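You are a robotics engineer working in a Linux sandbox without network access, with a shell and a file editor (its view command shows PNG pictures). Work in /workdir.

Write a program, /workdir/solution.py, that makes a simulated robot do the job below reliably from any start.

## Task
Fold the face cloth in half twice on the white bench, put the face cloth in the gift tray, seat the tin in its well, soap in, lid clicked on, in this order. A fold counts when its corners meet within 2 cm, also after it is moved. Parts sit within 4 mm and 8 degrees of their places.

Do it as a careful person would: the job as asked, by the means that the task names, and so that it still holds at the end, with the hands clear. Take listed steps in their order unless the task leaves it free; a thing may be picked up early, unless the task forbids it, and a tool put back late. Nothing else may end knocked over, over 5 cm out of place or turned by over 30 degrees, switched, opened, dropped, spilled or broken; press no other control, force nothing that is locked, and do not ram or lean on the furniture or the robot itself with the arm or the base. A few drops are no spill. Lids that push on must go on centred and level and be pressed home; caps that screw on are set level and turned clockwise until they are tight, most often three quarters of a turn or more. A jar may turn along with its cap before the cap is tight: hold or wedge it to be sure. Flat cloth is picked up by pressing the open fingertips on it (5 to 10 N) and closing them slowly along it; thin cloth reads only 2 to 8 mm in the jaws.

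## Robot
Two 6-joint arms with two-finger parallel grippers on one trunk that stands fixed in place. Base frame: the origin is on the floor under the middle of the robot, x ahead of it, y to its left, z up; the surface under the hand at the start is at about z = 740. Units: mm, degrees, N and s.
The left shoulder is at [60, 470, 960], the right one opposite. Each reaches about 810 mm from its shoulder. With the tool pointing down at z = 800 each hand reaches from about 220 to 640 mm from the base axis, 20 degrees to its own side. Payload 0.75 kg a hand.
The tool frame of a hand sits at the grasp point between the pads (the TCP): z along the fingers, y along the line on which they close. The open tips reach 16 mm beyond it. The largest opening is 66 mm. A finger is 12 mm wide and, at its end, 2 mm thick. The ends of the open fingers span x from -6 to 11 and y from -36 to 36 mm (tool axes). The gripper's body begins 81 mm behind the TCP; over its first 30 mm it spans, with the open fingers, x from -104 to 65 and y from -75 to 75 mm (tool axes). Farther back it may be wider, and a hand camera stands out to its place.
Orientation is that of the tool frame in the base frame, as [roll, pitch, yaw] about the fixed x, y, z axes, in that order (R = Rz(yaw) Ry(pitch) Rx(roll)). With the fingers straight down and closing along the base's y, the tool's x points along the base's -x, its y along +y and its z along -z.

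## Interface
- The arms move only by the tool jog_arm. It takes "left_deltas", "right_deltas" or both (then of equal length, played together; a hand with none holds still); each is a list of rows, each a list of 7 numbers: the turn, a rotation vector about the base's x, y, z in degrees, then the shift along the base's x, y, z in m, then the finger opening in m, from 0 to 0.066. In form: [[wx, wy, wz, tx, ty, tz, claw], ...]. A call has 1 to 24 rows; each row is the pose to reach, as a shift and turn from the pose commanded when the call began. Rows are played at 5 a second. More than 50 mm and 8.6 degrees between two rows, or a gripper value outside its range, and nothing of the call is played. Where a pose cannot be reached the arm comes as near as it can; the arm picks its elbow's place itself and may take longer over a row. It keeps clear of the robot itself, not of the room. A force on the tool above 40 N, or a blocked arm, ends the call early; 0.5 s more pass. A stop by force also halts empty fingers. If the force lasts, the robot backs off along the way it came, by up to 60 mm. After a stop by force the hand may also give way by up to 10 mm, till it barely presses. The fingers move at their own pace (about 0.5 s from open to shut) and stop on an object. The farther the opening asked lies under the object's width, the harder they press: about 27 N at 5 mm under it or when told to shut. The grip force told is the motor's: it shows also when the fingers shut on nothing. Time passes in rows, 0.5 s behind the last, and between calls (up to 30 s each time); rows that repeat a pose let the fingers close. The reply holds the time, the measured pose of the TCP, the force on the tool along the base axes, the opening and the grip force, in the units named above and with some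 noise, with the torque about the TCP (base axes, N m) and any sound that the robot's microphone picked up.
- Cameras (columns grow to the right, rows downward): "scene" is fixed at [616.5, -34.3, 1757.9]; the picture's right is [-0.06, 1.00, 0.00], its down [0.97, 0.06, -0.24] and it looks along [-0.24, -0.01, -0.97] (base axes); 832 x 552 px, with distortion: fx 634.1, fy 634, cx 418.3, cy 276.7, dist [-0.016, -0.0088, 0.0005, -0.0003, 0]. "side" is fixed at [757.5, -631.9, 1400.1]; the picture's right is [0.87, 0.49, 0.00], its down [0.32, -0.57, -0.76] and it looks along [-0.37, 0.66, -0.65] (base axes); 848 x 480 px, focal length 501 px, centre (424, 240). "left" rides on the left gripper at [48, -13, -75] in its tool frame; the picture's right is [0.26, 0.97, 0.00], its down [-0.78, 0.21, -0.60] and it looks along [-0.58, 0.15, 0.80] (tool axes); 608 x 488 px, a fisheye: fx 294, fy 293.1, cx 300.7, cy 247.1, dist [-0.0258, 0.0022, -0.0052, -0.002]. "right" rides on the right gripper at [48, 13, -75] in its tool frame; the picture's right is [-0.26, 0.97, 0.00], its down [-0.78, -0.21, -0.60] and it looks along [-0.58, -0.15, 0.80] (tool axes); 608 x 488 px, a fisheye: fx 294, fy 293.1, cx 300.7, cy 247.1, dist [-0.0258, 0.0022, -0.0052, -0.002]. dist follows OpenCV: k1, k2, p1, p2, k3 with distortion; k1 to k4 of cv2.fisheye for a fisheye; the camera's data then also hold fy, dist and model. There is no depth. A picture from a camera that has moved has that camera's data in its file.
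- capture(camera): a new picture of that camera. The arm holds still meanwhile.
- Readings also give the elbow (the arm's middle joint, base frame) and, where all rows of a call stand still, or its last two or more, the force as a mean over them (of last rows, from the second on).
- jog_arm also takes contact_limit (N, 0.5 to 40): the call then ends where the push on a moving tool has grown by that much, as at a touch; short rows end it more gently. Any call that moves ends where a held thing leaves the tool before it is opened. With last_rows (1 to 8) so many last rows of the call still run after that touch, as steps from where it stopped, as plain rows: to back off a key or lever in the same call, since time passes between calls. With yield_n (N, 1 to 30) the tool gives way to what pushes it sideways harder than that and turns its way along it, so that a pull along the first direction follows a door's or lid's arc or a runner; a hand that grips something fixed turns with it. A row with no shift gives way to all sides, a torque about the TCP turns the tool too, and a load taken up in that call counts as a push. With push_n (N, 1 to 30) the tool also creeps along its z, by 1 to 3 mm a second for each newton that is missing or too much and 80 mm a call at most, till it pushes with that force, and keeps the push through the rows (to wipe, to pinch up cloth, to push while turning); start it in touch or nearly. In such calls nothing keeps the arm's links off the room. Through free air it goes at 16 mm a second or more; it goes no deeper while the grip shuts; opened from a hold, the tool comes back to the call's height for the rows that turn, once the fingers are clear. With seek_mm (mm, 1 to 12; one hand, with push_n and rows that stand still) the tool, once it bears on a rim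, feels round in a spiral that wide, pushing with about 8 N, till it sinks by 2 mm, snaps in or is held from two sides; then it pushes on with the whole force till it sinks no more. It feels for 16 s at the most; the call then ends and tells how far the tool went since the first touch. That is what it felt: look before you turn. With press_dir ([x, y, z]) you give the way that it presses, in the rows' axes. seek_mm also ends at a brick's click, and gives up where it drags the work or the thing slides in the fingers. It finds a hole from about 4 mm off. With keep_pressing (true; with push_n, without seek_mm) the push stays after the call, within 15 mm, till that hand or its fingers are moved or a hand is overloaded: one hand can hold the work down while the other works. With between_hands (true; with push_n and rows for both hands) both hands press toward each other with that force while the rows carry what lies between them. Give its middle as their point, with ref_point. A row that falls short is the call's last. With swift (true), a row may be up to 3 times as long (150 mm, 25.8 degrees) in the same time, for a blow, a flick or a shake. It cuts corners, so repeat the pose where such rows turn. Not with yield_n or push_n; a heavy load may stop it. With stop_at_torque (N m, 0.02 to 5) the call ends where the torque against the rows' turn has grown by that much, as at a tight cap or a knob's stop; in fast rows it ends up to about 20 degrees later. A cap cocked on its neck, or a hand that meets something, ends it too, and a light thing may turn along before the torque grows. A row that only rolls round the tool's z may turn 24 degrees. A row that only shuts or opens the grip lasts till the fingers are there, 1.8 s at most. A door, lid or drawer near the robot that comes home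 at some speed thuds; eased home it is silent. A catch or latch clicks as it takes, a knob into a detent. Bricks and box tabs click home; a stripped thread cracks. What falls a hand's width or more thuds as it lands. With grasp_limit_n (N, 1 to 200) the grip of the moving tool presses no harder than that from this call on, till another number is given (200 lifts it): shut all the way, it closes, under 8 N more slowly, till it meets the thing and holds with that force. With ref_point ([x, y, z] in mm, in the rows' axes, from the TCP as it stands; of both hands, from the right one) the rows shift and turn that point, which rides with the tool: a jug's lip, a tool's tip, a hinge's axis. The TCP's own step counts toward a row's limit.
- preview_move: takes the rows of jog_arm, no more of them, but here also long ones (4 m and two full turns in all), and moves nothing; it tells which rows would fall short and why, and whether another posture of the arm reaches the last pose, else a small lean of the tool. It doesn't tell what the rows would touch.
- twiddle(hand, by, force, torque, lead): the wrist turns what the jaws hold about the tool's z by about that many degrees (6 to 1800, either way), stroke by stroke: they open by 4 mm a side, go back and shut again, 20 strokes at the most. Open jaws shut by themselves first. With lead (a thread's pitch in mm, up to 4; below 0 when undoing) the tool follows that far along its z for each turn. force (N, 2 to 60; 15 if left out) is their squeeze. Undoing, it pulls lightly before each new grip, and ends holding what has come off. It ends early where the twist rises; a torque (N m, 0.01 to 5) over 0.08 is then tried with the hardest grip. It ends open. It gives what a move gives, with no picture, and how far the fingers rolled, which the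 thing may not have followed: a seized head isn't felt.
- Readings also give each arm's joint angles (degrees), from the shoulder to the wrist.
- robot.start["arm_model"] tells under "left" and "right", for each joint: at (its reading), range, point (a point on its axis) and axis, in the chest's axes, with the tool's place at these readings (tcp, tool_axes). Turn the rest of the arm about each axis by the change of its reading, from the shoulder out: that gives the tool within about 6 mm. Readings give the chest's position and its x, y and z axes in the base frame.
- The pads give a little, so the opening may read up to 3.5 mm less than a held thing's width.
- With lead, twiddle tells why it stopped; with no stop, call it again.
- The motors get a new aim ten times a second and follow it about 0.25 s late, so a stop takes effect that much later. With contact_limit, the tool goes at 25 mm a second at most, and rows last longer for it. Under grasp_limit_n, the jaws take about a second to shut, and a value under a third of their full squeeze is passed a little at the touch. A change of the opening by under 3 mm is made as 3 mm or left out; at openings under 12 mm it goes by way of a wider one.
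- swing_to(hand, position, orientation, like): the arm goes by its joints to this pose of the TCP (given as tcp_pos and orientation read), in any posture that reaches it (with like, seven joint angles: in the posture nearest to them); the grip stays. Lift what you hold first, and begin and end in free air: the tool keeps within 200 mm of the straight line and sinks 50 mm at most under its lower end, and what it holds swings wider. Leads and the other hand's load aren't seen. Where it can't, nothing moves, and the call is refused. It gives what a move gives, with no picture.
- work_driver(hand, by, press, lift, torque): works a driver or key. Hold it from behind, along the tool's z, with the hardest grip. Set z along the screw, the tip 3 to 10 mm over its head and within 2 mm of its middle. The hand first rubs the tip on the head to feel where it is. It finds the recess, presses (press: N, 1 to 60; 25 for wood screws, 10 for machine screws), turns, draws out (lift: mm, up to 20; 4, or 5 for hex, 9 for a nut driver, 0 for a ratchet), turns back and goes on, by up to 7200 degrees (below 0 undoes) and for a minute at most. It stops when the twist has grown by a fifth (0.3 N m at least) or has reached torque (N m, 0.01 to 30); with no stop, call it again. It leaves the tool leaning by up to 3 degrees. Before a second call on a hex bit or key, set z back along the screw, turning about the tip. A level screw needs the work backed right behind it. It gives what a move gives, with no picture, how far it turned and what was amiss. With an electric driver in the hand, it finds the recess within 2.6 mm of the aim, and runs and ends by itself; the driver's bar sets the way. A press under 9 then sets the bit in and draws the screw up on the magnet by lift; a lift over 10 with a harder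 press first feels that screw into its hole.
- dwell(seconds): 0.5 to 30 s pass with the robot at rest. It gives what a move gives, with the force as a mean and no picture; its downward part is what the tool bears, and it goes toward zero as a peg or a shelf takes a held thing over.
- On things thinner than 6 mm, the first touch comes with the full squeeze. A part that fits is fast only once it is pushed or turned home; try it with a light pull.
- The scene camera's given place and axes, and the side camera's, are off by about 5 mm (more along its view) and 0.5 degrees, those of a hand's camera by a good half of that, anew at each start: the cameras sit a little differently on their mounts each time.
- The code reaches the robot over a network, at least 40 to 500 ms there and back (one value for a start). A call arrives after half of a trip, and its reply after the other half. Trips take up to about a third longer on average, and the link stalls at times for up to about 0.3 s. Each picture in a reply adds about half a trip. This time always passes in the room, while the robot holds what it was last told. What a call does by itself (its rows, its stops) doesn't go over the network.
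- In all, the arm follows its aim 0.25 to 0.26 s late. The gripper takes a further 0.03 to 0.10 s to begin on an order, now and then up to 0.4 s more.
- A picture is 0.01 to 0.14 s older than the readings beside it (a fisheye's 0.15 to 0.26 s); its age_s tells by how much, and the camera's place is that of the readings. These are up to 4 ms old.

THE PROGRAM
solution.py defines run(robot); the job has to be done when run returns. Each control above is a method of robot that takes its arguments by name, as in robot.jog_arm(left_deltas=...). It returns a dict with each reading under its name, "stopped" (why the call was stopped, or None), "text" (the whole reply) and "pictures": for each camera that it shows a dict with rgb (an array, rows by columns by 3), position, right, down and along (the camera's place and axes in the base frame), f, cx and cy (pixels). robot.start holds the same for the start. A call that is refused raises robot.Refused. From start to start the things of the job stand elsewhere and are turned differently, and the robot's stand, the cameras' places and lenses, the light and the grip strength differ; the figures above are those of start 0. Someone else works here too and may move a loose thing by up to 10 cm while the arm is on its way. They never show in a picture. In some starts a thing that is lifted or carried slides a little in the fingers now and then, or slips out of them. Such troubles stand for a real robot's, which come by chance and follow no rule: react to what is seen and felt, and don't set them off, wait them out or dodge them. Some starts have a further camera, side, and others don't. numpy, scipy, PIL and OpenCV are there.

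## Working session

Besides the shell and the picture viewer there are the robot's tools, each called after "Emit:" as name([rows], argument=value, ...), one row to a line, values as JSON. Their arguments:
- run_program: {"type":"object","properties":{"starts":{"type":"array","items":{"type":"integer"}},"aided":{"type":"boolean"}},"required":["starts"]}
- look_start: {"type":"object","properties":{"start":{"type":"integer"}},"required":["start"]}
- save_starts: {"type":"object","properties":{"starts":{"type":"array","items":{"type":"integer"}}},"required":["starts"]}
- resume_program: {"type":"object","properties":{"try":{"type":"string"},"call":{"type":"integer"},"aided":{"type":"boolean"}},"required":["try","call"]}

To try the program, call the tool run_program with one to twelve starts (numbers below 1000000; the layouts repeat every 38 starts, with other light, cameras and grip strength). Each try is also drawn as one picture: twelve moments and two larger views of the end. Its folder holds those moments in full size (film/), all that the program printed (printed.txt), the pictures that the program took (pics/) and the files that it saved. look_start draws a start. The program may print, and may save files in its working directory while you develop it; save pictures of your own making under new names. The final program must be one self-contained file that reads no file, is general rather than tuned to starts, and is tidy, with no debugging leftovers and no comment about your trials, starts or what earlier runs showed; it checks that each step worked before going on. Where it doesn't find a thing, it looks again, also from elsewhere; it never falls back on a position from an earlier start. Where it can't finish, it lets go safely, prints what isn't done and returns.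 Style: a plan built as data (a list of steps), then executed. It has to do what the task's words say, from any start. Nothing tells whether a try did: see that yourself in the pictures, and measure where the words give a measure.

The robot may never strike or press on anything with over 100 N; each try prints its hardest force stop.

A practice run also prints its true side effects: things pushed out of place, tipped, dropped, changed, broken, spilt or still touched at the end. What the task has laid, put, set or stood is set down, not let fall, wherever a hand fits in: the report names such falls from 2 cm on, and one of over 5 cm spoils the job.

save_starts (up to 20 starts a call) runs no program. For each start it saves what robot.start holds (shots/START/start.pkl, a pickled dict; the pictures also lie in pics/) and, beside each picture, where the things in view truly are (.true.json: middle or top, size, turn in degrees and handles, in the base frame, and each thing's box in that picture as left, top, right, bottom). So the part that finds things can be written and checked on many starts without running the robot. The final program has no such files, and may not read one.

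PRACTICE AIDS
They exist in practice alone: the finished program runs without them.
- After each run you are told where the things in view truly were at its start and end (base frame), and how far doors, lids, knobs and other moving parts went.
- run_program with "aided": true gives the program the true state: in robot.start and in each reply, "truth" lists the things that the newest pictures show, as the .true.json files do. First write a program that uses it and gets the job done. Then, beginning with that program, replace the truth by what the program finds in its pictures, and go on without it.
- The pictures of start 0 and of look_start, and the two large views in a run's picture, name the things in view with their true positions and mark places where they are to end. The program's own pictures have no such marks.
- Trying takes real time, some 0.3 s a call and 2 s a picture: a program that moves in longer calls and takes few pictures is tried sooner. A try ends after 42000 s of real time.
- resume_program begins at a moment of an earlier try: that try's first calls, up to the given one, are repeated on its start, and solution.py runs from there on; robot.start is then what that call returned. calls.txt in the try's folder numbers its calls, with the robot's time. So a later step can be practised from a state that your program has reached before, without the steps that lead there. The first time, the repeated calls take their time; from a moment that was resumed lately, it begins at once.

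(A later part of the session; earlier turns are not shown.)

```bash
cd /workdir && cat src/a_base.py src/b_view.py src/c_parts.py
```

```text
"""Folds a face cloth twice, lays it in a gift tray and packs a soap tin beside it.

Lengths are in mm, angles in degrees and forces in N. A pose is a 4 x 4 matrix.
The world frame is the base frame, with its height tied to the bench top.
"""
import copy
from collections import namedtuple
from contextlib import suppress

import cv2
import numpy as np

BENCH = 740.0
WORK_AREA = (170.0, 930.0, -620.0, 640.0)   # x from, x to, y from, y to
UP = np.array([0.0, 0.0, 1.0])
HANDS = ("left", "right")
SIDE = {"left": 1, "right": -1}
EDGE_SLOPE = 0.008                          # least change per pixel that counts as an edge

OPEN = 66.0
FINGERTIPS = (5.5, 0.0, 16.0)               # in the tool frame
WRIST = (0.0, 0.0, -200.0)
REACH = 584.0                               # from shoulder to wrist
PLAY = np.array([0.2, 0.58, 0.44, 0.07, 0.09, 0.12])   # by how much each joint trails its command

# The tray in its own frame: x runs toward the end with the well.
TRAY_HALF = (151.0, 111.0)
TRAY_WALL, TRAY_HEIGHT, TRAY_FLOOR = 6.0, 28.0, 5.0
DIVIDER_X, BLOCK_HEIGHT = 70.0, 15.0
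WELL_X, WELL_RADIUS = 112.0, 26.6
COMPARTMENT_X = -37.5
TIN_TOP = 33.0                              # above the bench, when seated
TIN_BORE = 24.7                             # radius
LID_RISE = 3.2                              # of the lid's top above the tin's, when clicked on
LID_RING = (18.0, 22.0)                     # radii of the gold ring on the lid


class Trouble(Exception):
    """A step did not go as meant and has to be begun anew."""


# ---------------------------------------------------------------- geometry

def unit(vector):
    vector = np.asarray(vector, float)
    return vector / np.linalg.norm(vector, axis=-1, keepdims=True)


def heading(azimuth):
    return np.array([np.cos(np.radians(azimuth)), np.sin(np.radians(azimuth)), 0.0])


def azimuth_of(vector):
    return float(np.degrees(np.arctan2(vector[1], vector[0])))


def wrapped(angle):
    return (angle + 180.0) % 360.0 - 180.0


def level(point, height):
    return np.array([point[0], point[1], height], float)


def turn(vector):
    return cv2.Rodrigues(np.radians(np.asarray(vector, float)))[0]


def turn_vector(rotation):
    skew = (rotation - rotation.T)[[2, 0, 1], [1, 2, 0]] / 2
    sine = np.linalg.norm(skew)
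    return skew * np.degrees(np.arctan2(sine, (np.trace(rotation) - 1) / 2)) / max(sine, 1e-12)


def frame(position=(0, 0, 0), rotation=np.eye(3)):
    pose = np.eye(4)
    pose[:3, :3], pose[:3, 3] = rotation, position
    return pose


def inverse(pose):
    return frame(-pose[:3, 3] @ pose[:3, :3], pose[:3, :3].T)


def place(pose, points):
    return np.asarray(points, float) @ pose[:3, :3].T + pose[:3, 3]


def nudged(pose, step, pivot=None):
    """The pose shifted by step[:3] and turned by step[3:] about the pivot or its own origin."""
    pivot, rotation = pose[:3, 3] if pivot is None else pivot, turn(step[3:])
    return frame(pivot + rotation @ (pose[:3, 3] - pivot) + step[:3], rotation @ pose[:3, :3])


def moved(pose, shift):
    return frame(pose[:3, 3] + shift, pose[:3, :3])


def step_between(start, end):
    return np.r_[end[:3, 3] - start[:3, 3], turn_vector(end[:3, :3] @ start[:3, :3].T)]


def solve(misfit, guess, spread, scale, rounds=4):
    """Robust least squares for unknowns that are expected within spread of zero."""
    x, spread = np.array(guess, float), np.asarray(spread, float)
    for _ in range(rounds):
        error = misfit(x)
        slopes = np.array([(misfit(x + dx) - error) / 1e-3 for dx in np.eye(len(x)) * 1e-3])
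        weighted = slopes / (1 + (error / scale) ** 2)
        x -= np.linalg.solve(weighted @ slopes.T + np.diag(spread ** -2.0), weighted @ error + x / spread ** 2)
    return x


# ---------------------------------------------------------------- pictures

def stated_pose(picture):
    u, _, v = np.linalg.svd(np.array([picture["right"], picture["down"], picture["along"]], float).T)
    return frame(picture["position"], u @ v)


def sample(image, pixels):
    """Image values at fractional pixels, given as an array of rows x columns x 2."""
    return cv2.remap(image, pixels.astype(np.float32), None, cv2.INTER_LINEAR, borderMode=cv2.BORDER_CONSTANT)


class Chart:
    """A grid on a level plane, for looking at a picture as from straight above."""

    def __init__(self, height, cell, area=WORK_AREA):
        self.cell, self.origin = cell, np.array([area[0], area[2], height])
        x, y = np.meshgrid(np.arange(area[0], area[1], cell), np.arange(area[2], area[3], cell))
        self.points = np.dstack([x, y, np.full_like(x, height)]).astype(float)

    @classmethod
    def around(cls, point, radius, cell):
        return cls(point[2], cell, (point[0] - radius, point[0] + radius, point[1] - radius, point[1] + radius))

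    def world(self, cells):
        cells = np.asarray(cells, float)
        return self.origin + self.cell * np.concatenate([cells, 0 * cells[..., :1]], -1)


class View:
    """A picture, its lens and the pose of the camera that took it."""

    def __init__(self, picture, pose):
        self.pose = pose
        self.focal = np.array([picture["f"], picture.get("fy", picture["f"])], float)
        self.centre = np.array([picture["cx"], picture["cy"]], float)
        self.fisheye = picture.get("model") == "fisheye"
        self.dist = np.array(picture.get("dist", [0.0] * 5), float)
        self.rgb = cv2.GaussianBlur(np.asarray(picture["rgb"], np.float32)[..., :3], (0, 0), 0.7)
        self.clear = np.zeros(self.rgb.shape[:2], np.uint8)
        self.clear[2:-2, 2:-2] = 1
        if self.fisheye:
            rows, columns = np.indices(self.clear.shape)
            self.clear[np.hypot(columns - self.centre[0], rows - self.centre[1]) > self.focal[0]] = 0
        red, green, blue = np.moveaxis((self.rgb + 6) / self.bench_colour(), 2, 0)
        self.warm = (red - blue) / (red + blue)
        self.teal = (green - red) / (green + red)
        self.yellow = (green - blue) / (green + blue)
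        self.light = (red + green + blue) / 3
        self.tone = np.sqrt(np.dstack([red, green, blue]))
        self.brown, self.gold, self.green = red - blue, green - blue, green - red
        self.shade = np.sqrt(self.light)
        self.dim = np.minimum(self.rgb.max(2), 110) / 400

    def bench_colour(self):
        colours = sample(self.rgb, self.project(Chart(BENCH, 8.0).points)).reshape(-1, 3)
        colours = colours[colours.min(1) > 0.6 * colours.max(1)]
        if len(colours) < 50:
            return np.full(3, 180.0, np.float32)
        brightness = colours.sum(1)
        return np.median(colours[brightness >= np.median(brightness)], 0) + 6

    def posed(self, pose):
        view = copy.copy(self)
        view.pose = pose
        return view

    def project(self, points):
        x, y, z = np.moveaxis((np.asarray(points, float) - self.pose[:3, 3]) @ self.pose[:3, :3], -1, 0)
        k = self.dist
        if self.fisheye:
            radius = np.hypot(x, y) + 1e-9
            angle = np.minimum(np.arctan2(radius, z), 1.4)
            a = angle ** 2
            gain = angle * (1 + a * (k[0] + a * (k[1] + a * (k[2] + a * k[3])))) / radius
            x, y = x * gain, y * gain
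        else:
            x, y = x / np.maximum(z, 1.0), y / np.maximum(z, 1.0)
            a = x * x + y * y
            b = np.minimum(a, 1.5)
            gain = 1 + b * (k[0] + b * (k[1] + b * k[4]))
            x, y = (x * gain + 2 * k[2] * x * y + k[3] * (a + 2 * x * x),
                    y * gain + 2 * k[3] * x * y + k[2] * (a + 2 * y * y))
        return np.stack([x, y], -1) * self.focal + self.centre

    def hide(self, corners):
        """Marks what the convex body with these corners covers."""
        pixels = self.project(corners[:, None] + np.linspace(0, 1, 3)[:, None, None, None] * (corners - corners[:, None]))
        cv2.fillConvexPoly(self.clear, cv2.convexHull(pixels.reshape(-1, 2).round().astype(np.int32)), 0)

    def at(self, image, points):
        pixels = self.project(points)
        return sample(image, pixels) if pixels.ndim == 3 else sample(image, pixels.reshape(1, -1, 2))[0]

    def sees(self, points):
        return self.at(self.clear, points) > 0

    def across(self, edge, offsets):
        """Pixels and normals of an edge, and the picture's slope at these offsets from it."""
        pixels = self.project(edge.points)
        along = unit(self.project(edge.points + 0.1 * edge.tangents) - pixels + 1e-12)
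        normals = along[:, ::-1] * [-1, 1]
        section = pixels[:, None] + normals[:, None] * offsets[:, None]
        profile = np.mean([sample(getattr(self, edge.channel), section + along[:, None] * k) for k in (-1.5, 0, 1.5)], 0)
        slope = np.gradient(profile, offsets, axis=1)
        if slope.ndim == 3:
            return pixels, normals, np.linalg.norm(slope, axis=2)
        return pixels, normals, edge.sign * slope if edge.sign else np.abs(slope)

    def match(self, edge, reach):
        """For each point of an edge, the strongest slope within reach: its pixel, normal and whether there is one."""
        offsets = np.arange(-reach - 1, reach + 1.1, 0.5)
        pixels, normals, slope = self.across(edge, offsets)
        inner = slope[:, 1:-1]
        peaks = inner * (inner >= slope[:, :-2]) * (inner >= slope[:, 2:])
        best = 1 + np.argmax(peaks * (1 - 0.6 * (offsets[1:-1] / (reach + 1)) ** 2), 1)
        before, top, after = (slope[np.arange(len(best)), best + k] for k in (-1, 0, 1))
        offset = offsets[best] + 0.25 * np.clip((before - after) / np.minimum(before - 2 * top + after, -1e-9), -1, 1)
        found = pixels + normals * offset[:, None]
        good = (top > EDGE_SLOPE) & (top >= np.maximum(before, after)) & (np.abs(offset) < reach)
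        return found, normals, good & (sample(self.clear, found[None])[0] > 0)


# An edge shows in one channel of a view, as a rise (sign 1) or fall (-1) toward its right, or either way (0).
Edge = namedtuple("Edge", "points tangents channel sign")
Fit = namedtuple("Fit", "pose support seen")


def line(start, end, count, channel="tone", sign=0):
    start, end = np.array(start, float), np.array(end, float)
    return Edge(np.linspace(start, end, count), np.tile(unit(end - start), (count, 1)), channel, sign)


def circle(radius, height, channel="tone", sign=0, centre=(0, 0), count=48):
    angles = np.arange(count) * 2 * np.pi / count
    out = np.stack([np.cos(angles), np.sin(angles), 0 * angles], 1)
    return Edge(out * radius + [*centre, height], np.cross(UP, out), channel, sign)


def posed_edges(view, shape, pose):
    """The shape's edges that show in the view, each in the shape's frame and in the world."""
    return [(edge, edge._replace(points=place(pose, edge.points), tangents=edge.tangents @ pose[:3, :3].T))
            for edge in shape(place(inverse(pose), view.pose[:3, 3]))]


def scan_shape(view, shape, guess, spread, start):
    """Tries many steps from the guess, and returns the one that lays the shape on the most edges."""
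    offsets, rows, motions = np.arange(-60.0, 61.0), [], []
    for edge, posed in posed_edges(view, shape, nudged(guess, start)):
        pixels, normals, slope = view.across(posed, offsets)
        free = sample(view.clear, pixels[:, None] + normals[:, None] * offsets[:, None])
        rows.append(np.maximum(slope, 0) / (np.abs(slope) + 2 * EDGE_SLOPE) * free)
        motions.append([((view.project(place(nudged(guess, start + dx), edge.points)) - pixels) * normals).sum(1) / 0.01
                        for dx in np.eye(6) * 0.01])
    table, motion = np.vstack(rows).astype(np.float32), np.hstack(motions)
    random = np.random.default_rng(0)
    steps = random.normal(size=(6000, 6)) * spread
    for blur, scatter in ((2.0, 0.3), (1.5, 0.15), (1.0, 0.07), (0.7, 0.0)):
        columns = np.clip(np.rint((steps - start) @ motion).astype(int) + 60, 0, 120)
        score = cv2.GaussianBlur(table, (13, 1), blur)[np.arange(len(table)), columns].mean(1)
        best = steps[np.argsort(0.004 * ((steps / spread) ** 2).sum(1) - score)[:60]]
        steps = np.repeat(best, 60, 0) + random.normal(size=(3600, 6)) * spread * scatter
    return best[0]


def fit_shape(views, shape, guess, spread, reaches, pivot=None, start=(0,) * 6):
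    """Moves a shape's edges onto those in the views, searching less widely each round.

    shape(eye) lists the edges that show from an eye in the shape's frame. In the result, support is
    the share of the points in sight that lie on an edge, and seen is the share that is in sight.
    """
    x = np.array(start, float)
    for reach in reaches:
        pose, matches, in_sight, total = nudged(guess, x, pivot), [], 0, 0
        for view in views:
            parts = []
            for edge, posed in posed_edges(view, shape, pose):
                found, normals, good = view.match(posed, reach)
                visible = view.sees(posed.points)
                parts.append(np.hstack([edge.points, found, normals])[good & visible])
                in_sight, total = in_sight + visible.sum(), total + len(visible)
            matches.append((view, *np.hsplit(np.vstack(parts), [3, 5])))

        def misfit(step):
            trial = nudged(guess, step, pivot)
            return np.concatenate([((view.project(place(trial, points)) - found) * normals).sum(1)
                                   for view, points, found, normals in matches])

        x = solve(misfit, x, spread, max(reach / 5, 0.6), rounds=3)
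    return Fit(nudged(guess, x, pivot), np.sum(np.abs(misfit(x)) < 0.8) / max(in_sight, 1), in_sight / total)


# ---------------------------------------------------------------- the fingers

def finger_edges(_eye):
    """The outline of the fully open fingers as a hand camera sees it, in the tool frame."""
    outline = (((14.61, 13.85, -14), (9.12, 1.72, 13.6), 20), ((6.67, -0.2, 16), (0.26, -0.2, 16), 5),
               ((-1.99, 0, 13.6), (-14.09, 3.07, -24), 24))
    return [line(*(np.add([start, end], [0, OPEN / 2, 0]) * [1, side, 1]), count, "dim", side)
            for side in (-1, 1) for start, end, count in outline]


def finger_bodies(opening):
    """Corners of convex bodies that hold the fingers and their knuckles, in the tool frame."""
    blade = [(10, -1.2, 17), (-2.5, -1.2, 17), (10, 2, 17), (-2.5, 2, 17), (22, -1.2, -45), (-24, 3, -45),
             (23, 30, -45), (-24, 30, -45)]
    knuckle = [(21, -1.2, -29), (21, 26, -29), (-24, 3, -45), (-24, 40, -40), (24, -1.2, -70), (24, 45, -70),
               (-40, 3, -70), (-40, 60, -70)]
    return [(np.array(body) + [0, opening / 2, 0]) * [1, side, 1] for body in (blade, knuckle) for side in (-1, 1)]


# ---------------------------------------------------------------- the tray

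def tray_outline(eye):
    """The edges between tray and bench, anticlockwise."""
    x, y = TRAY_HALF
    right, left = (0 if side * eye[1] > y else TRAY_HEIGHT for side in (-1, 1))
    closed, low = 0 if eye[0] < -x else TRAY_HEIGHT, 0 if eye[0] > x else BLOCK_HEIGHT
    sides = (((5 - x, -y, right), (x - 5, -y, right), 48), ((x, 12 - y, low), (x, y - 12, low), 34),
             ((x - 5, y, left), (5 - x, y, left), 48), ((-x, y - 5, closed), (-x, 5 - y, closed), 34))
    return [line(*side, "brown", -1) for side in sides]


def tray_edges(eye):
    x, y, top = TRAY_HALF[0] - TRAY_WALL, TRAY_HALF[1] - TRAY_WALL, TRAY_HEIGHT
    edges = tray_outline(eye) + [circle(WELL_RADIUS, BLOCK_HEIGHT, centre=(WELL_X, 0))]
    edges += [line((at, 5 - y, top), (at, y - 5, top), 30) for at in (-x, DIVIDER_X, DIVIDER_X + TRAY_WALL)]
    for side in (-y, y):
        edges += [line((5 - x, side, top), (DIVIDER_X - 5, side, top), 30), line((82, side, top), (x, side, top), 10)]
    return edges


def search_tray(view, yaws):
    """The place and turn of the wooden rectangle that has bare bench round it."""
    chart = Chart(BENCH + TRAY_HEIGHT / 2, 5.0)
    wood = (view.warm > 0.17) & (view.yellow < 0.33)
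    evidence = np.where(wood, 1.0, np.where(view.light > 0.5, -1.0, 0.0)).astype(np.float32) * view.clear
    evidence = view.at(evidence, chart.points)
    grid = Chart.around(np.zeros(3), 220, chart.cell).points
    best = (0.3, None)
    for yaw in yaws:
        beyond = (np.abs(grid @ turn(UP * yaw))[..., :2] - TRAY_HALF).max(2)
        kernel = np.select([beyond < -40, beyond < 0, beyond < 25], [0.3, 1.0, -1.0]).astype(np.float32)
        score = cv2.filter2D(evidence, -1, kernel / np.abs(kernel).sum(), borderType=cv2.BORDER_CONSTANT)
        _, peak, _, cell = cv2.minMaxLoc(score)
        if peak > best[0]:
            best = (peak, frame(level(chart.world(cell), BENCH), turn(UP * yaw)))
    return best[1]


def upright(pose):
    return frame(level(pose[:3, 3], BENCH), turn(UP * azimuth_of(pose[:3, 0])))


def fit_tray(views, guess, spread, pivot=None):
    outline = fit_shape(views, tray_outline, guess, spread, (20, 12, 6, 4), pivot)
    start = step_between(*(pose @ frame(place(inverse(guess), guess[:3, 3] if pivot is None else pivot))
                           for pose in (guess, outline.pose)))
    return fit_shape(views, tray_edges, guess, spread, (4, 3, 2), pivot, start)


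def find_tray(view, spread, yaw=None):
    """The tray's pose from one view, or None. yaw is its turn where that is roughly known."""
    rough = search_tray(view, range(0, 180, 4) if yaw is None else yaw + np.arange(-32, 33, 4))
    if rough is None:
        return None
    flips = (0, 180) if yaw is None else (0,)
    fit = max((fit_tray([view], rough @ frame(rotation=turn(UP * flip)), spread) for flip in flips),
              key=lambda each: each.support)
    return fit if fit.support > 0.55 and fit.seen > 0.4 else None


# ---------------------------------------------------------------- the round parts

def drum_outline(eye, radius, height, rounding, channel, sign):
    """The silhouette of an upright drum with rounded edges whose top centre is the origin."""
    ring = circle(radius - rounding, 0, channel, sign)
    out, sight = unit(ring.points), unit(eye - ring.points + UP * height / 2)
    facing = (out * sight).sum(1, keepdims=True)
    normals = unit(out * np.abs(sight[:, 2:]) - UP * facing)
    points = ring.points - UP * np.where(facing > 0, height - rounding, rounding) + rounding * normals
    edges = [ring._replace(points=points)]
    if np.hypot(*eye[:2]) > 1.5 * radius:
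        for side in (-1, 1):
            foot = radius * heading(azimuth_of(eye) + side * np.degrees(np.arccos(radius / np.hypot(*eye[:2]))))
            edges.append(line(*[foot - UP * rounding, foot - UP * (height - rounding)][::-side], 5, channel, sign))
    return edges


def tin_edges(eye):
    return [circle(TIN_BORE, 0, "shade", 1, count=72)] + drum_outline(eye, TIN.radius, TIN.height, 0.3, "tone", 0)


def rim_edges(_eye):
    """The tin in its well mirrors the wood, so only its rim shows."""
    return [circle(TIN_BORE, 0, "shade", 1, count=90), circle(TIN.radius, 0, "brown", 1, count=90)]


def well_edges(_eye):
    return [circle(WELL_RADIUS, 0, count=90)]


def soap_edges(eye):
    return drum_outline(eye, SOAP.radius, SOAP.height, 5.4, "gold", -1)


def lid_edges(eye):
    ring = [circle(LID_RING[0], 0, "gold", 1), circle(LID_RING[1], 0, "gold", -1)]
    return ring + drum_outline(eye, LID.radius, LID.height, 0.5, "tone", 0)


def band(cell, inner, outer):
    """A kernel that averages over a ring, and the outward direction in each of its cells."""
    x, y = np.meshgrid(*[np.arange(-int(40 / cell), int(40 / cell) + 1) * cell] * 2)
    ring = ((np.hypot(x, y) >= inner) & (np.hypot(x, y) <= outer)).astype(np.float32)
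    return ring / ring.sum(), np.arctan2(y, x).astype(np.float32)


def ring_mean(image, cell, inner, outer):
    return cv2.filter2D(image.astype(np.float32), -1, band(cell, inner, outer)[0])


def soap_evidence(view, chart):
    gold = np.clip((view.at(view.yellow * view.clear, chart.points) - 0.19) / 0.07, 0, 1)
    return ring_mean(gold, chart.cell, 0, 18) - ring_mean(gold, chart.cell, 28, 36)


def lid_evidence(view, chart):
    yellow = view.at(view.yellow * view.clear, chart.points)
    ridge = cv2.morphologyEx(yellow, cv2.MORPH_TOPHAT, np.ones((int(10 / chart.cell) | 1,) * 2))
    gold = np.clip(ridge / 0.05 - 0.2, 0, 1)
    not_metal = ring_mean(yellow > 0.22, chart.cell, 0, 13) + ring_mean(view.at(view.light, chart.points) < 0.4, chart.cell, 0, 22)
    return 1.3 * (ring_mean(gold, chart.cell, 18, 22) - ring_mean(gold, chart.cell, 0, 14) - not_metal
                  - 0.5 * ring_mean(gold, chart.cell, 25, 27))


def tin_evidence(view, chart):
    shade, clear = view.at(view.shade, chart.points), cv2.erode(view.at(view.clear, chart.points), np.ones((5, 5)))
    slope_y, slope_x = np.gradient(cv2.GaussianBlur(shade, (0, 0), 0.8), chart.cell)
    size = (slope_x ** 2 + slope_y ** 2 + 0.006 ** 2) / np.maximum(clear, 1e-6)
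    kernel, outward = band(chart.cell, TIN.radius - 3, TIN.radius + 1)
    round_edge = (cv2.filter2D(((slope_x ** 2 - slope_y ** 2) / size).astype(np.float32), -1, kernel * np.cos(2 * outward))
                  + cv2.filter2D((2 * slope_x * slope_y / size).astype(np.float32), -1, kernel * np.sin(2 * outward)))
    not_metal = (view.at(view.yellow, chart.points) > 0.08) | (view.at(view.teal, chart.points) > 0.2) | (shade < 0.55)
    return 1.3 * round_edge - 2 * ring_mean(not_metal, chart.cell, 0, 22)


# A part's frame lies at the middle of its top. The fingertips take it at depth below that, and tilt is what is
# allowed for in pictures. It goes into or onto a mouth that lies this high above the bench and has these edges.
Part = namedtuple("Part", "name radius height depth squeeze tilt evidence edges mouth mouth_edges")
TIN = Part("tin", 26.0, 28.0, 12.0, 14.0, 7.0, tin_evidence, tin_edges, BLOCK_HEIGHT, well_edges)
SOAP = Part("soap", 22.0, 24.0, 13.5, 20.0, 0.01, soap_evidence, soap_edges, TIN_TOP, rim_edges)
LID = Part("lid", 28.0, 13.0, 9.5, 18.0, 7.0, lid_evidence, lid_edges, TIN_TOP, rim_edges)


def spots(view, part, chart, most=3, apart=12):
    """The likeliest places of a part's top, best first."""
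    evidence, found = part.evidence(view, chart), []
    while len(found) < most:
        _, peak, _, cell = cv2.minMaxLoc(evidence)
        if peak < 0.25:
            break
        found.append(chart.world(cell))
        cv2.circle(evidence, cell, int(apart / chart.cell), 0, -1)
    return found


def fit_part(view, part, guess, doubt=1.0):
    step, spread = np.zeros(6), doubt * np.array([3, 3, 2.5, part.tilt, part.tilt, 0.01])
    for _ in range(2):
        step = scan_shape(view, part.edges, guess, spread, step)
    return fit_shape([view], part.edges, guess, spread, (3, 2, 2), start=step)


def find_part(view, part, near, radius):
    """The best fit of a part that stands about upright within radius of a point, or None."""
    fits = [fit_part(view, part, frame(spot)) for spot in spots(view, part, Chart.around(near, radius + 40, 1.0))]
    fit = max((each for each in fits if each.seen > 0.6), key=lambda each: each.support, default=None)
    return fit if fit and fit.support > 0.5 else None


def tilt_of(pose):
    return float(np.degrees(np.arccos(np.clip(pose[2, 2], -1, 1))))
```

```bash
cd /workdir && cat src/d_cloth.py src/e_arm.py src/f_cal.py
```

```text
# ---------------------------------------------------------------- the cloth and the bench

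def cloth_mask(view, points):
    """Which of the points the cloth covers in the view."""
    teal, green = (view.at(image, points) for image in (view.teal, view.green))
    sure = (teal > 0.2) & view.sees(points)
    if sure.sum() < 50:
        return np.zeros_like(sure)
    share = 0.5 if view.fisheye else 0.8
    return ((teal > share * np.median(teal[sure])) | (green > 0.5 * np.median(green[sure]))) & view.sees(points)


def cloth_outline(view, height=3.0):
    """Points round the largest teal patch, anticlockwise and about 1 mm apart, or None."""
    chart = Chart(BENCH + height, 1.0)
    patch = cv2.morphologyEx(cloth_mask(view, chart.points).astype(np.uint8), cv2.MORPH_OPEN, np.ones((3, 3)))
    contour = max(cv2.findContours(patch, cv2.RETR_EXTERNAL, cv2.CHAIN_APPROX_NONE)[0], key=cv2.contourArea, default=None)
    return chart.world(contour[::-1, 0]) if contour is not None and cv2.contourArea(contour) > 3000 else None


def cloth_end(view, point, outward, lanes):
    """How far beyond the point the cloth ends, on lines that lie these distances to its left. None where that is hidden."""
    along = np.arange(-50.0, 60.0, 0.5)
    points = point + np.cross(UP, outward) * np.asarray(lanes, float)[:, None, None] + outward * along[:, None]
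    cloth, bare = cloth_mask(view, points), view.sees(points) & (view.at(view.light, points) > 0.45)
    last = len(along) - 1 - np.argmax(cloth[:, ::-1], 1)
    ends = [along[k] for lane, k in enumerate(last) if k > 4 and cloth[lane, k - 4] and bare[lane, k + 8:k + 32].any()]
    return float(np.median(ends)) if len(ends) >= 3 else None


def outline_edge(outline, stride=8):
    tangents = unit(np.roll(outline, -4, 0) - np.roll(outline, 4, 0) + 1e-9)
    return Edge(outline[::stride], tangents[::stride], "green", -1)


def still_lies(view, outline, near):
    """Whether the view shows the cloth's edge where the outline has it, round about a point."""
    edge = outline_edge(outline, 2)
    pairs = edge.points + np.cross(edge.tangents, UP) * np.array([-11, 11])[:, None, None]
    chosen = (np.linalg.norm(edge.points - near, axis=1) < 100) & view.sees(pairs).all(0)
    inside, outside = cloth_mask(view, pairs)
    note("still", chosen.sum(), np.sum(chosen & inside & ~outside))
    return np.sum(chosen & inside & ~outside) >= 0.7 * chosen.sum()


def area_of(outline):
    return cv2.contourArea(outline[:, :2].astype(np.float32))


def corners_of(outline, azimuth=None):
    """The near left, near right, far right and far left corner of an outline that is about square to the azimuth."""
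    if azimuth is None:
        azimuth = (cv2.minAreaRect(outline[:, :2].astype(np.float32))[2] + 45) % 90 - 45
    corners = []
    for diagonal in (135, -135, -45, 45):
        index = np.argmax(outline @ heading(azimuth + diagonal))
        sides = [cv2.fitLine(outline[(index + way * np.arange(8, 40)) % len(outline), :2].astype(np.float32),
                             cv2.DIST_HUBER, 0, 0.01, 0.01).ravel() for way in (-1, 1)]
        normals = np.array([[-side[1], side[0]] for side in sides], float)
        crossing = np.linalg.lstsq(normals, [normal @ side[2:] for normal, side in zip(normals, sides)], rcond=None)[0]
        sharp = np.linalg.norm(crossing - outline[index, :2]) < 10
        corners.append(level(crossing, outline[index, 2]) if sharp else outline[index])
    return np.array(corners)


def outer_corner(outline, outward):
    """The right-angled corner that just encloses all layers where the outline points that way."""
    axes = turn(UP * (outward - 45))
    tip = outline[np.argmax(outline @ heading(outward))]
    return axes @ (outline[np.linalg.norm(outline - tip, axis=1) < 30] @ axes).max(0)


def bench_edges(view, inside):
    """The x of the bench's near edge and the y of its right edge, given points that lie on the bench."""
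    chart = Chart(BENCH, 2.0)
    light, seen = view.at(view.light, chart.points), view.sees(chart.points)
    found = []
    for axis in (0, 1):
        places = chart.points[0, :, 0] if axis == 0 else chart.points[:, 0, 1]
        before, after = (np.roll(light, shift, 1 - axis) for shift in (1, -1))
        rise = np.clip(after - before - 0.02, 0, 0.15) * np.roll(seen, 5, 1 - axis) * (np.roll(light, -4, 1 - axis) > 0.6)
        length = rise.sum(axis) / 0.15 * chart.cell * (places < inside[:, axis].min() - 3) * (places > places[5])
        found.append(places[np.argmax(length)] if length.max() > 100 else inside[:, axis].min())
    return found


def clutter(view):
    """Points of the bench plane that are covered by something other than the cloth."""
    chart = Chart(BENCH, 3.0)
    light, yellow, teal = (view.at(image, chart.points) for image in (view.light, view.yellow, view.teal))
    near_cloth = cv2.dilate((teal > 0.1).astype(np.uint8), np.ones((7, 7))) > 0
    covered = ((light < 0.58) | (yellow > 0.08)) & ~near_cloth & view.sees(chart.points)
    return chart.points[cv2.morphologyEx(covered.astype(np.uint8), cv2.MORPH_OPEN, np.ones((2, 2))) > 0]


# ---------------------------------------------------------------- the arms

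def tool_pose(target, azimuth, lean=0.0, roll=0.0, point=(0, 0, 0)):
    """Puts a point of the tool frame on the target, with the hand facing the azimuth.

    lean swings the fingertips forward about the line on which they close, roll swings them to the left.
    """
    rotation = turn(UP * azimuth) @ turn([roll, 0, 0]) @ turn([0, -lean, 0]) @ np.diag([-1.0, 1.0, -1.0])
    return frame(target - rotation @ np.asarray(point, float), rotation)


def waypoints(start, goals, step, swing):
    """Poses of each hand in equally many even steps from start through the goals."""
    poses = {hand: [] for hand in goals}
    for ends in zip(*goals.values()):
        ends = dict(zip(goals, ends))
        gaps = {hand: step_between(start[hand], ends[hand]) for hand in goals}
        count = int(max(max(np.linalg.norm(gap[:3]) / step, np.linalg.norm(gap[3:]) / swing) for gap in gaps.values())) + 1
        for hand in goals:
            poses[hand] += [nudged(start[hand], gaps[hand] * (k + 1) / count) for k in range(count)]
        start = ends
    return poses


class Arm:
    """An arm's joints, with what is learnt about where its tool and camera truly are."""

    def __init__(self, hand, start):
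        model = start["arm_model"][hand]
        chest = frame(start["chest position"], np.array(start["chest axes"], float).T)
        self.hand = hand
        self.moving = [i for i, axis in enumerate(model["axis"]) if np.any(axis)]
        self.rest = np.array(model["at"], float)[self.moving]
        self.limits = np.array(model["range"], float)[self.moving]
        self.points = place(chest, model["point"])[self.moving]
        self.axes = unit(np.array(model["axis"], float)[self.moving]) @ chest[:3, :3].T
        u, _, v = np.linalg.svd(np.array(model["tool_axes"], float).T)
        self.rest_pose = chest @ frame(model["tcp"], u @ v)
        self.shoulder = self.points[1]
        self.offsets, self.shift, self.lead = np.zeros(6), np.zeros(3), np.zeros(6)
        self.read(start)
        self.opening = float(np.clip(self.width, 0, OPEN))
        self.stated_mount = self.mount = inverse(self.forward(self.joints)[0]) @ stated_pose(start["pictures"][hand])

    def read(self, reply):
        self.joints = np.array(reply[self.hand + "_joint angles"], float)[self.moving]
        self.width = float(reply[self.hand + "_grip_width"])
        self.force = np.array(reply[self.hand + "_force"], float)
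        roll, pitch, yaw = reply[self.hand + "_orientation"]
        stated = frame(reply[self.hand + "_tcp_pos"], turn([0, 0, yaw]) @ turn([0, pitch, 0]) @ turn([roll, 0, 0]))
        self.joints = self.backward(stated, self.joints)

    def forward(self, joints):
        """The tool pose by the arm's model, and its change per degree of each joint."""
        chain, axes, points = np.eye(4), [], []
        for axis, point, angle in zip(self.axes, self.points, joints - self.rest):
            axes.append(chain[:3, :3] @ axis)
            points.append(place(chain, point))
            rotation = turn(axis * angle)
            chain = chain @ frame(point - rotation @ point, rotation)
        pose = chain @ self.rest_pose
        return pose, np.hstack([np.radians(np.cross(axes, pose[:3, 3] - points)), axes]).T

    def backward(self, pose, joints):
        for _ in range(25):
            reached, slopes = self.forward(joints)
            gap = step_between(reached, pose)
            if np.abs(gap).max() < 0.005:
                break
            joints = joints + np.clip(np.linalg.solve(slopes.T @ slopes + 1e-3 * np.eye(6), slopes.T @ gap), -15, 15)
        return joints

    def true_pose(self, joints):
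        return moved(self.forward(joints + self.offsets)[0], self.shift)

    @property
    def pose(self):
        return self.true_pose(self.joints)

    @property
    def tips(self):
        return place(self.pose, FINGERTIPS)

    def reaches(self, pose, spare=0.0):
        return np.linalg.norm(place(pose, WRIST) - self.shoulder) <= REACH - spare

    def toward(self, point):
        return azimuth_of(point - self.shoulder)

    def raised_to(self, height):
        """The present pose lifted to at least this height, and drawn in where the arm's length demands it."""
        pose = moved(self.pose, UP * max(0, height - self.pose[2, 3]))
        while not self.reaches(pose, -8):
            pose = moved(pose, -5 * heading(self.toward(pose[:3, 3])))
        return pose

    def least_lean(self, poses_at, least=0, most=45):
        """The smallest lean at which all the poses that poses_at(lean) lists are within reach."""
        for lean in range(least, most + 1):
            if all(self.reaches(pose) for pose in poses_at(lean)):
                return lean
        raise Trouble("out of the %s hand's reach" % self.hand)

    def margin(self, goals):
        """By how many degrees the joints stay clear of their stops, and the wrist of being straight, on the way."""
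        if not all(self.reaches(pose) for pose in goals):
            return -90.0
        joints = np.array([entry[1] for entry in self.commands(waypoints({0: self.pose}, {0: goals}, 60, 12)[0])])
        stops = np.minimum(joints - self.limits[:, 0], self.limits[:, 1] - joints).min()
        return min(2 * stops - 16, np.abs(joints[:, 4]).min() - 12)

    def commands(self, poses):
        """For each true pose: the command that leads every joint by its play, the joints and that lead."""
        joints, lead, plan = self.joints, self.lead, []
        for pose in poses:
            goal = self.backward(moved(pose, -self.shift), joints + self.offsets) - self.offsets
            joints, lead = goal, np.clip(lead + 12 * (goal - joints), -PLAY, PLAY)
            plan.append((self.forward(joints + lead)[0], joints, lead))
        return plan


class Rig:
    """The robot, moved and seen through in the true world frame."""

    def __init__(self, robot):
        self.robot = robot
        self.arms = {hand: Arm(hand, robot.start) for hand in HANDS}
        self.left, self.right = self.arms["left"], self.arms["right"]
        self.sounds = ""
        self.fixed = {name: stated_pose(picture) for name, picture in robot.start["pictures"].items() if name not in HANDS}

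    def jog(self, rows, **options):
        try:
            reply = self.robot.jog_arm(**{hand + "_deltas": rows[hand] for hand in rows}, **options)
        except self.robot.Refused as refusal:
            raise Trouble("move refused: %s" % refusal)
        for arm in self.arms.values():
            arm.read(reply)
        for hand in rows:
            self.arms[hand].opening = rows[hand][-1][6] * 1000
        self.sounds += str(reply.get("heard") or "")
        return reply

    def follow(self, goals, step=34.0, opening=None, hold=0, **options):
        """Takes the hands through their lists of poses. Only a move with a contact limit may end early."""
        poses = waypoints({hand: self.arms[hand].pose for hand in goals}, goals, step, 6.5)
        count = len(next(iter(poses.values())))
        plans = {hand: self.arms[hand].commands(poses[hand]) for hand in goals}
        before = {hand: self.arms[hand].forward(self.arms[hand].joints + self.arms[hand].lead)[0] for hand in goals}
        commands = waypoints(before, {hand: [entry[0] for entry in plans[hand]] for hand in goals}, 49.0, 8.4)
        for hand in goals:
            commands[hand] += commands[hand][-1:] * hold
        total = len(next(iter(commands.values())))
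        for first in range(0, total, 24):
            rows = {}
            for hand in goals:
                claw = (self.arms[hand].opening if opening is None else opening) / 1000
                steps = [step_between(before[hand], pose) for pose in commands[hand][first:first + 24]]
                rows[hand] = [[*map(float, gap[3:]), *map(float, gap[:3] / 1000), float(claw)] for gap in steps]
                before[hand] = commands[hand][first:first + 24][-1]
            reply = self.jog(rows, **options)
            if reply["stopped"]:
                break
        for hand in goals:
            _, joints, lead = plans[hand][count - 1]
            arm = self.arms[hand]
            arm.lead = np.clip(lead + (0 if reply["stopped"] else joints - arm.joints), -PLAY, PLAY)
        if reply["stopped"] and "contact_limit" not in options:
            raise Trouble("move stopped: %s" % reply["stopped"])
        return reply

    def go(self, goals, within=3.0, tries=5, **options):
        """Follows the poses, then corrects until the hands are that close to the last ones."""
        self.follow(goals, **options)
        for _ in range(tries):
            off = {hand: poses[-1:] for hand, poses in goals.items() if self.distance(hand, poses[-1]) > within}
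            if not off:
                return
            self.follow(off, hold=1)

    def settle(self, hand, pose, within=1.0, tries=4):
        """Comes down onto the pose with every joint running the same way each time, so that its play does not matter."""
        arm = self.arms[hand]
        above, goal = (entry[1] for entry in arm.commands([moved(pose, UP * 12), pose]))
        way = np.where(goal > above - 0.05, 1, -1)
        run_up = way * np.maximum(np.abs(goal - above), 2.8 * PLAY + 0.5)
        for _ in range(tries):
            self.follow({hand: [arm.true_pose(goal - run_up * share) for share in (1, 1, 0.7, 0.45, 0.25, 0.1, 0)]}, hold=2)
            arm.lead = way * PLAY
            miss = arm.tips - place(pose, FINGERTIPS)
            if np.linalg.norm(miss * [1, 1, 0.6]) < within:
                break

    def distance(self, hand, pose):
        gap = step_between(self.arms[hand].pose, pose)
        return max(np.linalg.norm(gap[:3]), np.linalg.norm(gap[3:]))

    def grip(self, hands, opening, rows=2, **options):
        return self.jog({hand: [[0.0] * 6 + [opening / 1000]] * rows for hand in hands}, **options)

    def press(self, hand, force, openings):
        """Pushes down while the fingers go through the openings. The wrist gives outward under load, so the push is aimed inward."""
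        arm = self.arms[hand]
        slant = np.radians(np.clip(75 - np.linalg.norm((arm.tips - arm.shoulder)[:2]) / 15, 0, 50))
        direction = -UP * np.cos(slant) - heading(arm.toward(arm.tips)) * np.sin(slant)
        for _ in range(4):
            reply = self.jog({hand: [[0.0] * 6 + [opening / 1000] for opening in openings]}, grasp_limit_n=200,
                             push_n=float(max(force * np.cos(slant), 1)), press_dir=direction.tolist())
            if "left the tool" not in str(reply["stopped"]):
                break
            openings = openings[int(np.argmin(np.abs(np.subtract(openings, arm.width)))):]

    def look(self, camera, mask=True):
        picture = self.robot.capture(camera=camera)["pictures"][camera]
        if camera not in HANDS:
            return View(picture, self.fixed[camera])
        arm = self.arms[camera]
        arm.joints = arm.backward(stated_pose(picture) @ inverse(arm.stated_mount), arm.joints)
        view = View(picture, arm.pose @ arm.mount)
        for body in finger_bodies(arm.width) if mask else ():
            view.hide(place(arm.pose, body))
        return view


# ---------------------------------------------------------------- getting ready

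class Job:
    """The robot and what is known about the work so far."""

    def __init__(self, robot):
        self.rig = Rig(robot)
        self.tray = self.scene = self.near_edge = None
        self.way_down = {}    # for each hand that holds something: poses that lead to a place for putting it down
        self.let_go_at = {}   # for each part that was taken to the well: where its top was left

    def let_go_safely(self):
        """Sets down what the hands hold, opens them and takes them away."""
        rig, way_down, self.way_down = self.rig, self.way_down, {}
        with suppress(Trouble):
            for hand in way_down:
                rig.grip([hand], 0)
            if any(rig.arms[hand].width > 2 for hand in way_down):
                rig.follow({hand: [rig.arms[hand].raised_to(poses[0][2, 3])] + poses for hand, poses in way_down.items()}, step=16, hold=2)
        for hand, arm in rig.arms.items():
            with suppress(Trouble):
                rig.grip([hand], min(arm.width + 24, OPEN), 3)
                self.park([hand])

    def park(self, hands=HANDS):
        """Lifts the hands and takes them out to their own sides, clear of the work and of the cameras' view."""
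        goals = {}
        for hand in hands:
            arm = self.rig.arms[hand]
            rest = tool_pose(level(arm.shoulder + [280, SIDE[hand] * 10, 0], BENCH + 230), 0)
            if self.rig.distance(hand, rest) > 25:
                goals[hand] = [arm.raised_to(BENCH + 130), rest]
        if goals:
            self.rig.follow(goals, step=44, hold=1)

    def aim(self, hand, target, distance, swing=0.0, lean=10):
        """A pose within reach whose camera has the target in the free part of its picture."""
        arm = self.rig.arms[hand]
        for extra in range(0, 300, 20):
            for angle in range(lean, 51, 2):
                pose = tool_pose(target, arm.toward(target) + swing, angle,
                                 point=(30 - 0.22 * (distance + extra + 75), 0, distance + extra))
                if arm.reaches(pose, 8):
                    return pose
        raise Trouble("no view within reach")

    def survey_cloth(self, height=3.0):
        self.park()
        self.scene = self.rig.look("scene")
        outline = cloth_outline(self.scene, height)
        if outline is None:
            raise Trouble("the cloth was not found")
        return outline


def update_tray(job, scene):
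    """Finds the tray anew where arm and cloth leave it in sight, and returns by how much it has moved."""
    covered = (scene.teal > 0.1) | ((scene.light < 0.4) & (scene.warm < 0.1))
    covered = cv2.dilate(cv2.morphologyEx(covered.astype(np.uint8), cv2.MORPH_OPEN, np.ones((4, 4))), np.ones((5, 5)))
    view, before = scene.posed(scene.pose), job.tray
    view.clear = scene.clear * (1 - covered)
    fit = find_tray(view, [15, 15, 0.5, 0.1, 0.1, 5], azimuth_of(job.tray[:3, 0]))
    if fit:
        job.tray = upright(fit.pose)
    return np.linalg.norm(step_between(before, job.tray))


def sight(job, hand, target, locate):
    """Views a landmark from three sides. Returns the joints and its pose in the camera's frame for each.

    The fingers in these pictures show how the camera sits on the hand.
    """
    rig, arm = job.rig, job.rig.arms[hand]
    views = []
    for swing, lean, distance in ((0, 20, 200), (25, 30, 230), (-25, 14, 220)):
        rig.follow({hand: [job.aim(hand, target, distance, swing, lean)]}, step=44, opening=OPEN, hold=2)
        views.append((rig.look(hand, mask=False), arm.joints))
    job.park([hand])
    fingers = fit_shape([view.posed(arm.stated_mount) for view, _ in views], finger_edges, np.eye(4),
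                        [2.5] * 3 + [0.2] * 3, (28, 20, 12, 8, 5, 3, 2), arm.stated_mount[:3, 3])
    if fingers.support < 0.6:
        raise Trouble("the %s fingers were not recognised" % hand)
    arm.mount = inverse(fingers.pose) @ arm.stated_mount
    sightings = []
    for view, joints in views:
        view.pose = arm.true_pose(joints) @ arm.mount
        for body in finger_bodies(OPEN):
            view.hide(place(arm.true_pose(joints), body))
        fit = locate(view)
        if fit and fit.support > 0.55 and fit.seen > 0.4:
            sightings.append((joints, inverse(view.pose) @ fit.pose))
    if len(sightings) < 2:
        raise Trouble("the %s hand did not see its landmark" % hand)
    return sightings


def adjust(arm, sightings, landmark, freedom):
    """Learns the arm's errors from sightings of a landmark on the bench, and returns where that truly lies."""
    mount = arm.mount

    def located(x):
        return nudged(landmark, np.array([x[0], x[1], 0, 0, 0, x[2]]))

    def misfit(x):
        arm.offsets, arm.shift, arm.mount = x[3:9], x[9:12], nudged(mount, x[12:])
        gaps = [step_between(arm.true_pose(joints) @ arm.mount @ seen, located(x)) for joints, seen in sightings]
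        return (np.array(gaps) / [0.7, 0.7, 0.7, 0.2, 0.2, 0.2]).ravel()

    spread = freedom + [0.5, 0.4, 0.4, 2, 2, 2] + [3] * 3 + [0.4] * 3 + [0.2] * 3
    x = np.zeros(len(spread))
    for scale in (100, 10, 2):
        x = solve(misfit, x, spread, scale, rounds=3)
    if np.abs(misfit(x)).max() > 8:
        arm.offsets, arm.shift = np.zeros(6), np.zeros(3)
        raise Trouble("the %s hand's views do not agree" % arm.hand)
    return located(x)


def calibrate_left(job):
    """Learns how the left arm and the scene camera are off, with the tray as their common landmark."""
    rig = job.rig
    job.park()
    rough = find_tray(rig.look("scene"), [15, 15, 8, 0.5, 0.5, 5])
    if not rough:
        raise Trouble("the tray was not found")
    yaw = azimuth_of(rough.pose[:3, 0])
    guess = upright(rough.pose)
    sightings = sight(job, "left", guess[:3, 3], lambda view: find_tray(view, [20, 20, 15, 3, 3, 5], yaw))
    job.tray = adjust(rig.left, sightings, guess, [8, 8, 1])
    scene = rig.look("scene")
    fit = fit_tray([scene], job.tray, [5, 5, 8, 0.5, 0.5, 0.5], scene.pose[:3, 3])
    if fit.support < 0.55:
        raise Trouble("the tray has moved")
    rig.fixed["scene"] = job.tray @ inverse(fit.pose) @ scene.pose


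def calibrate_right(job):
    """Learns how the right arm is off, with the cloth as the landmark."""
    outline = job.survey_cloth()
    job.near_edge = bench_edges(job.scene, outline)[0]
    landmark = frame(outline.mean(0))
    edges = [outline_edge(outline - outline.mean(0))]
    sightings = sight(job, "right", landmark[:3, 3], lambda view: fit_shape(
        [view], lambda _eye: edges, landmark, [20, 20, 15, 3, 3, 5], (45, 30, 15, 8, 4, 3, 2)))
    adjust(job.rig.right, sightings, landmark, [1, 1, 0.2])
```

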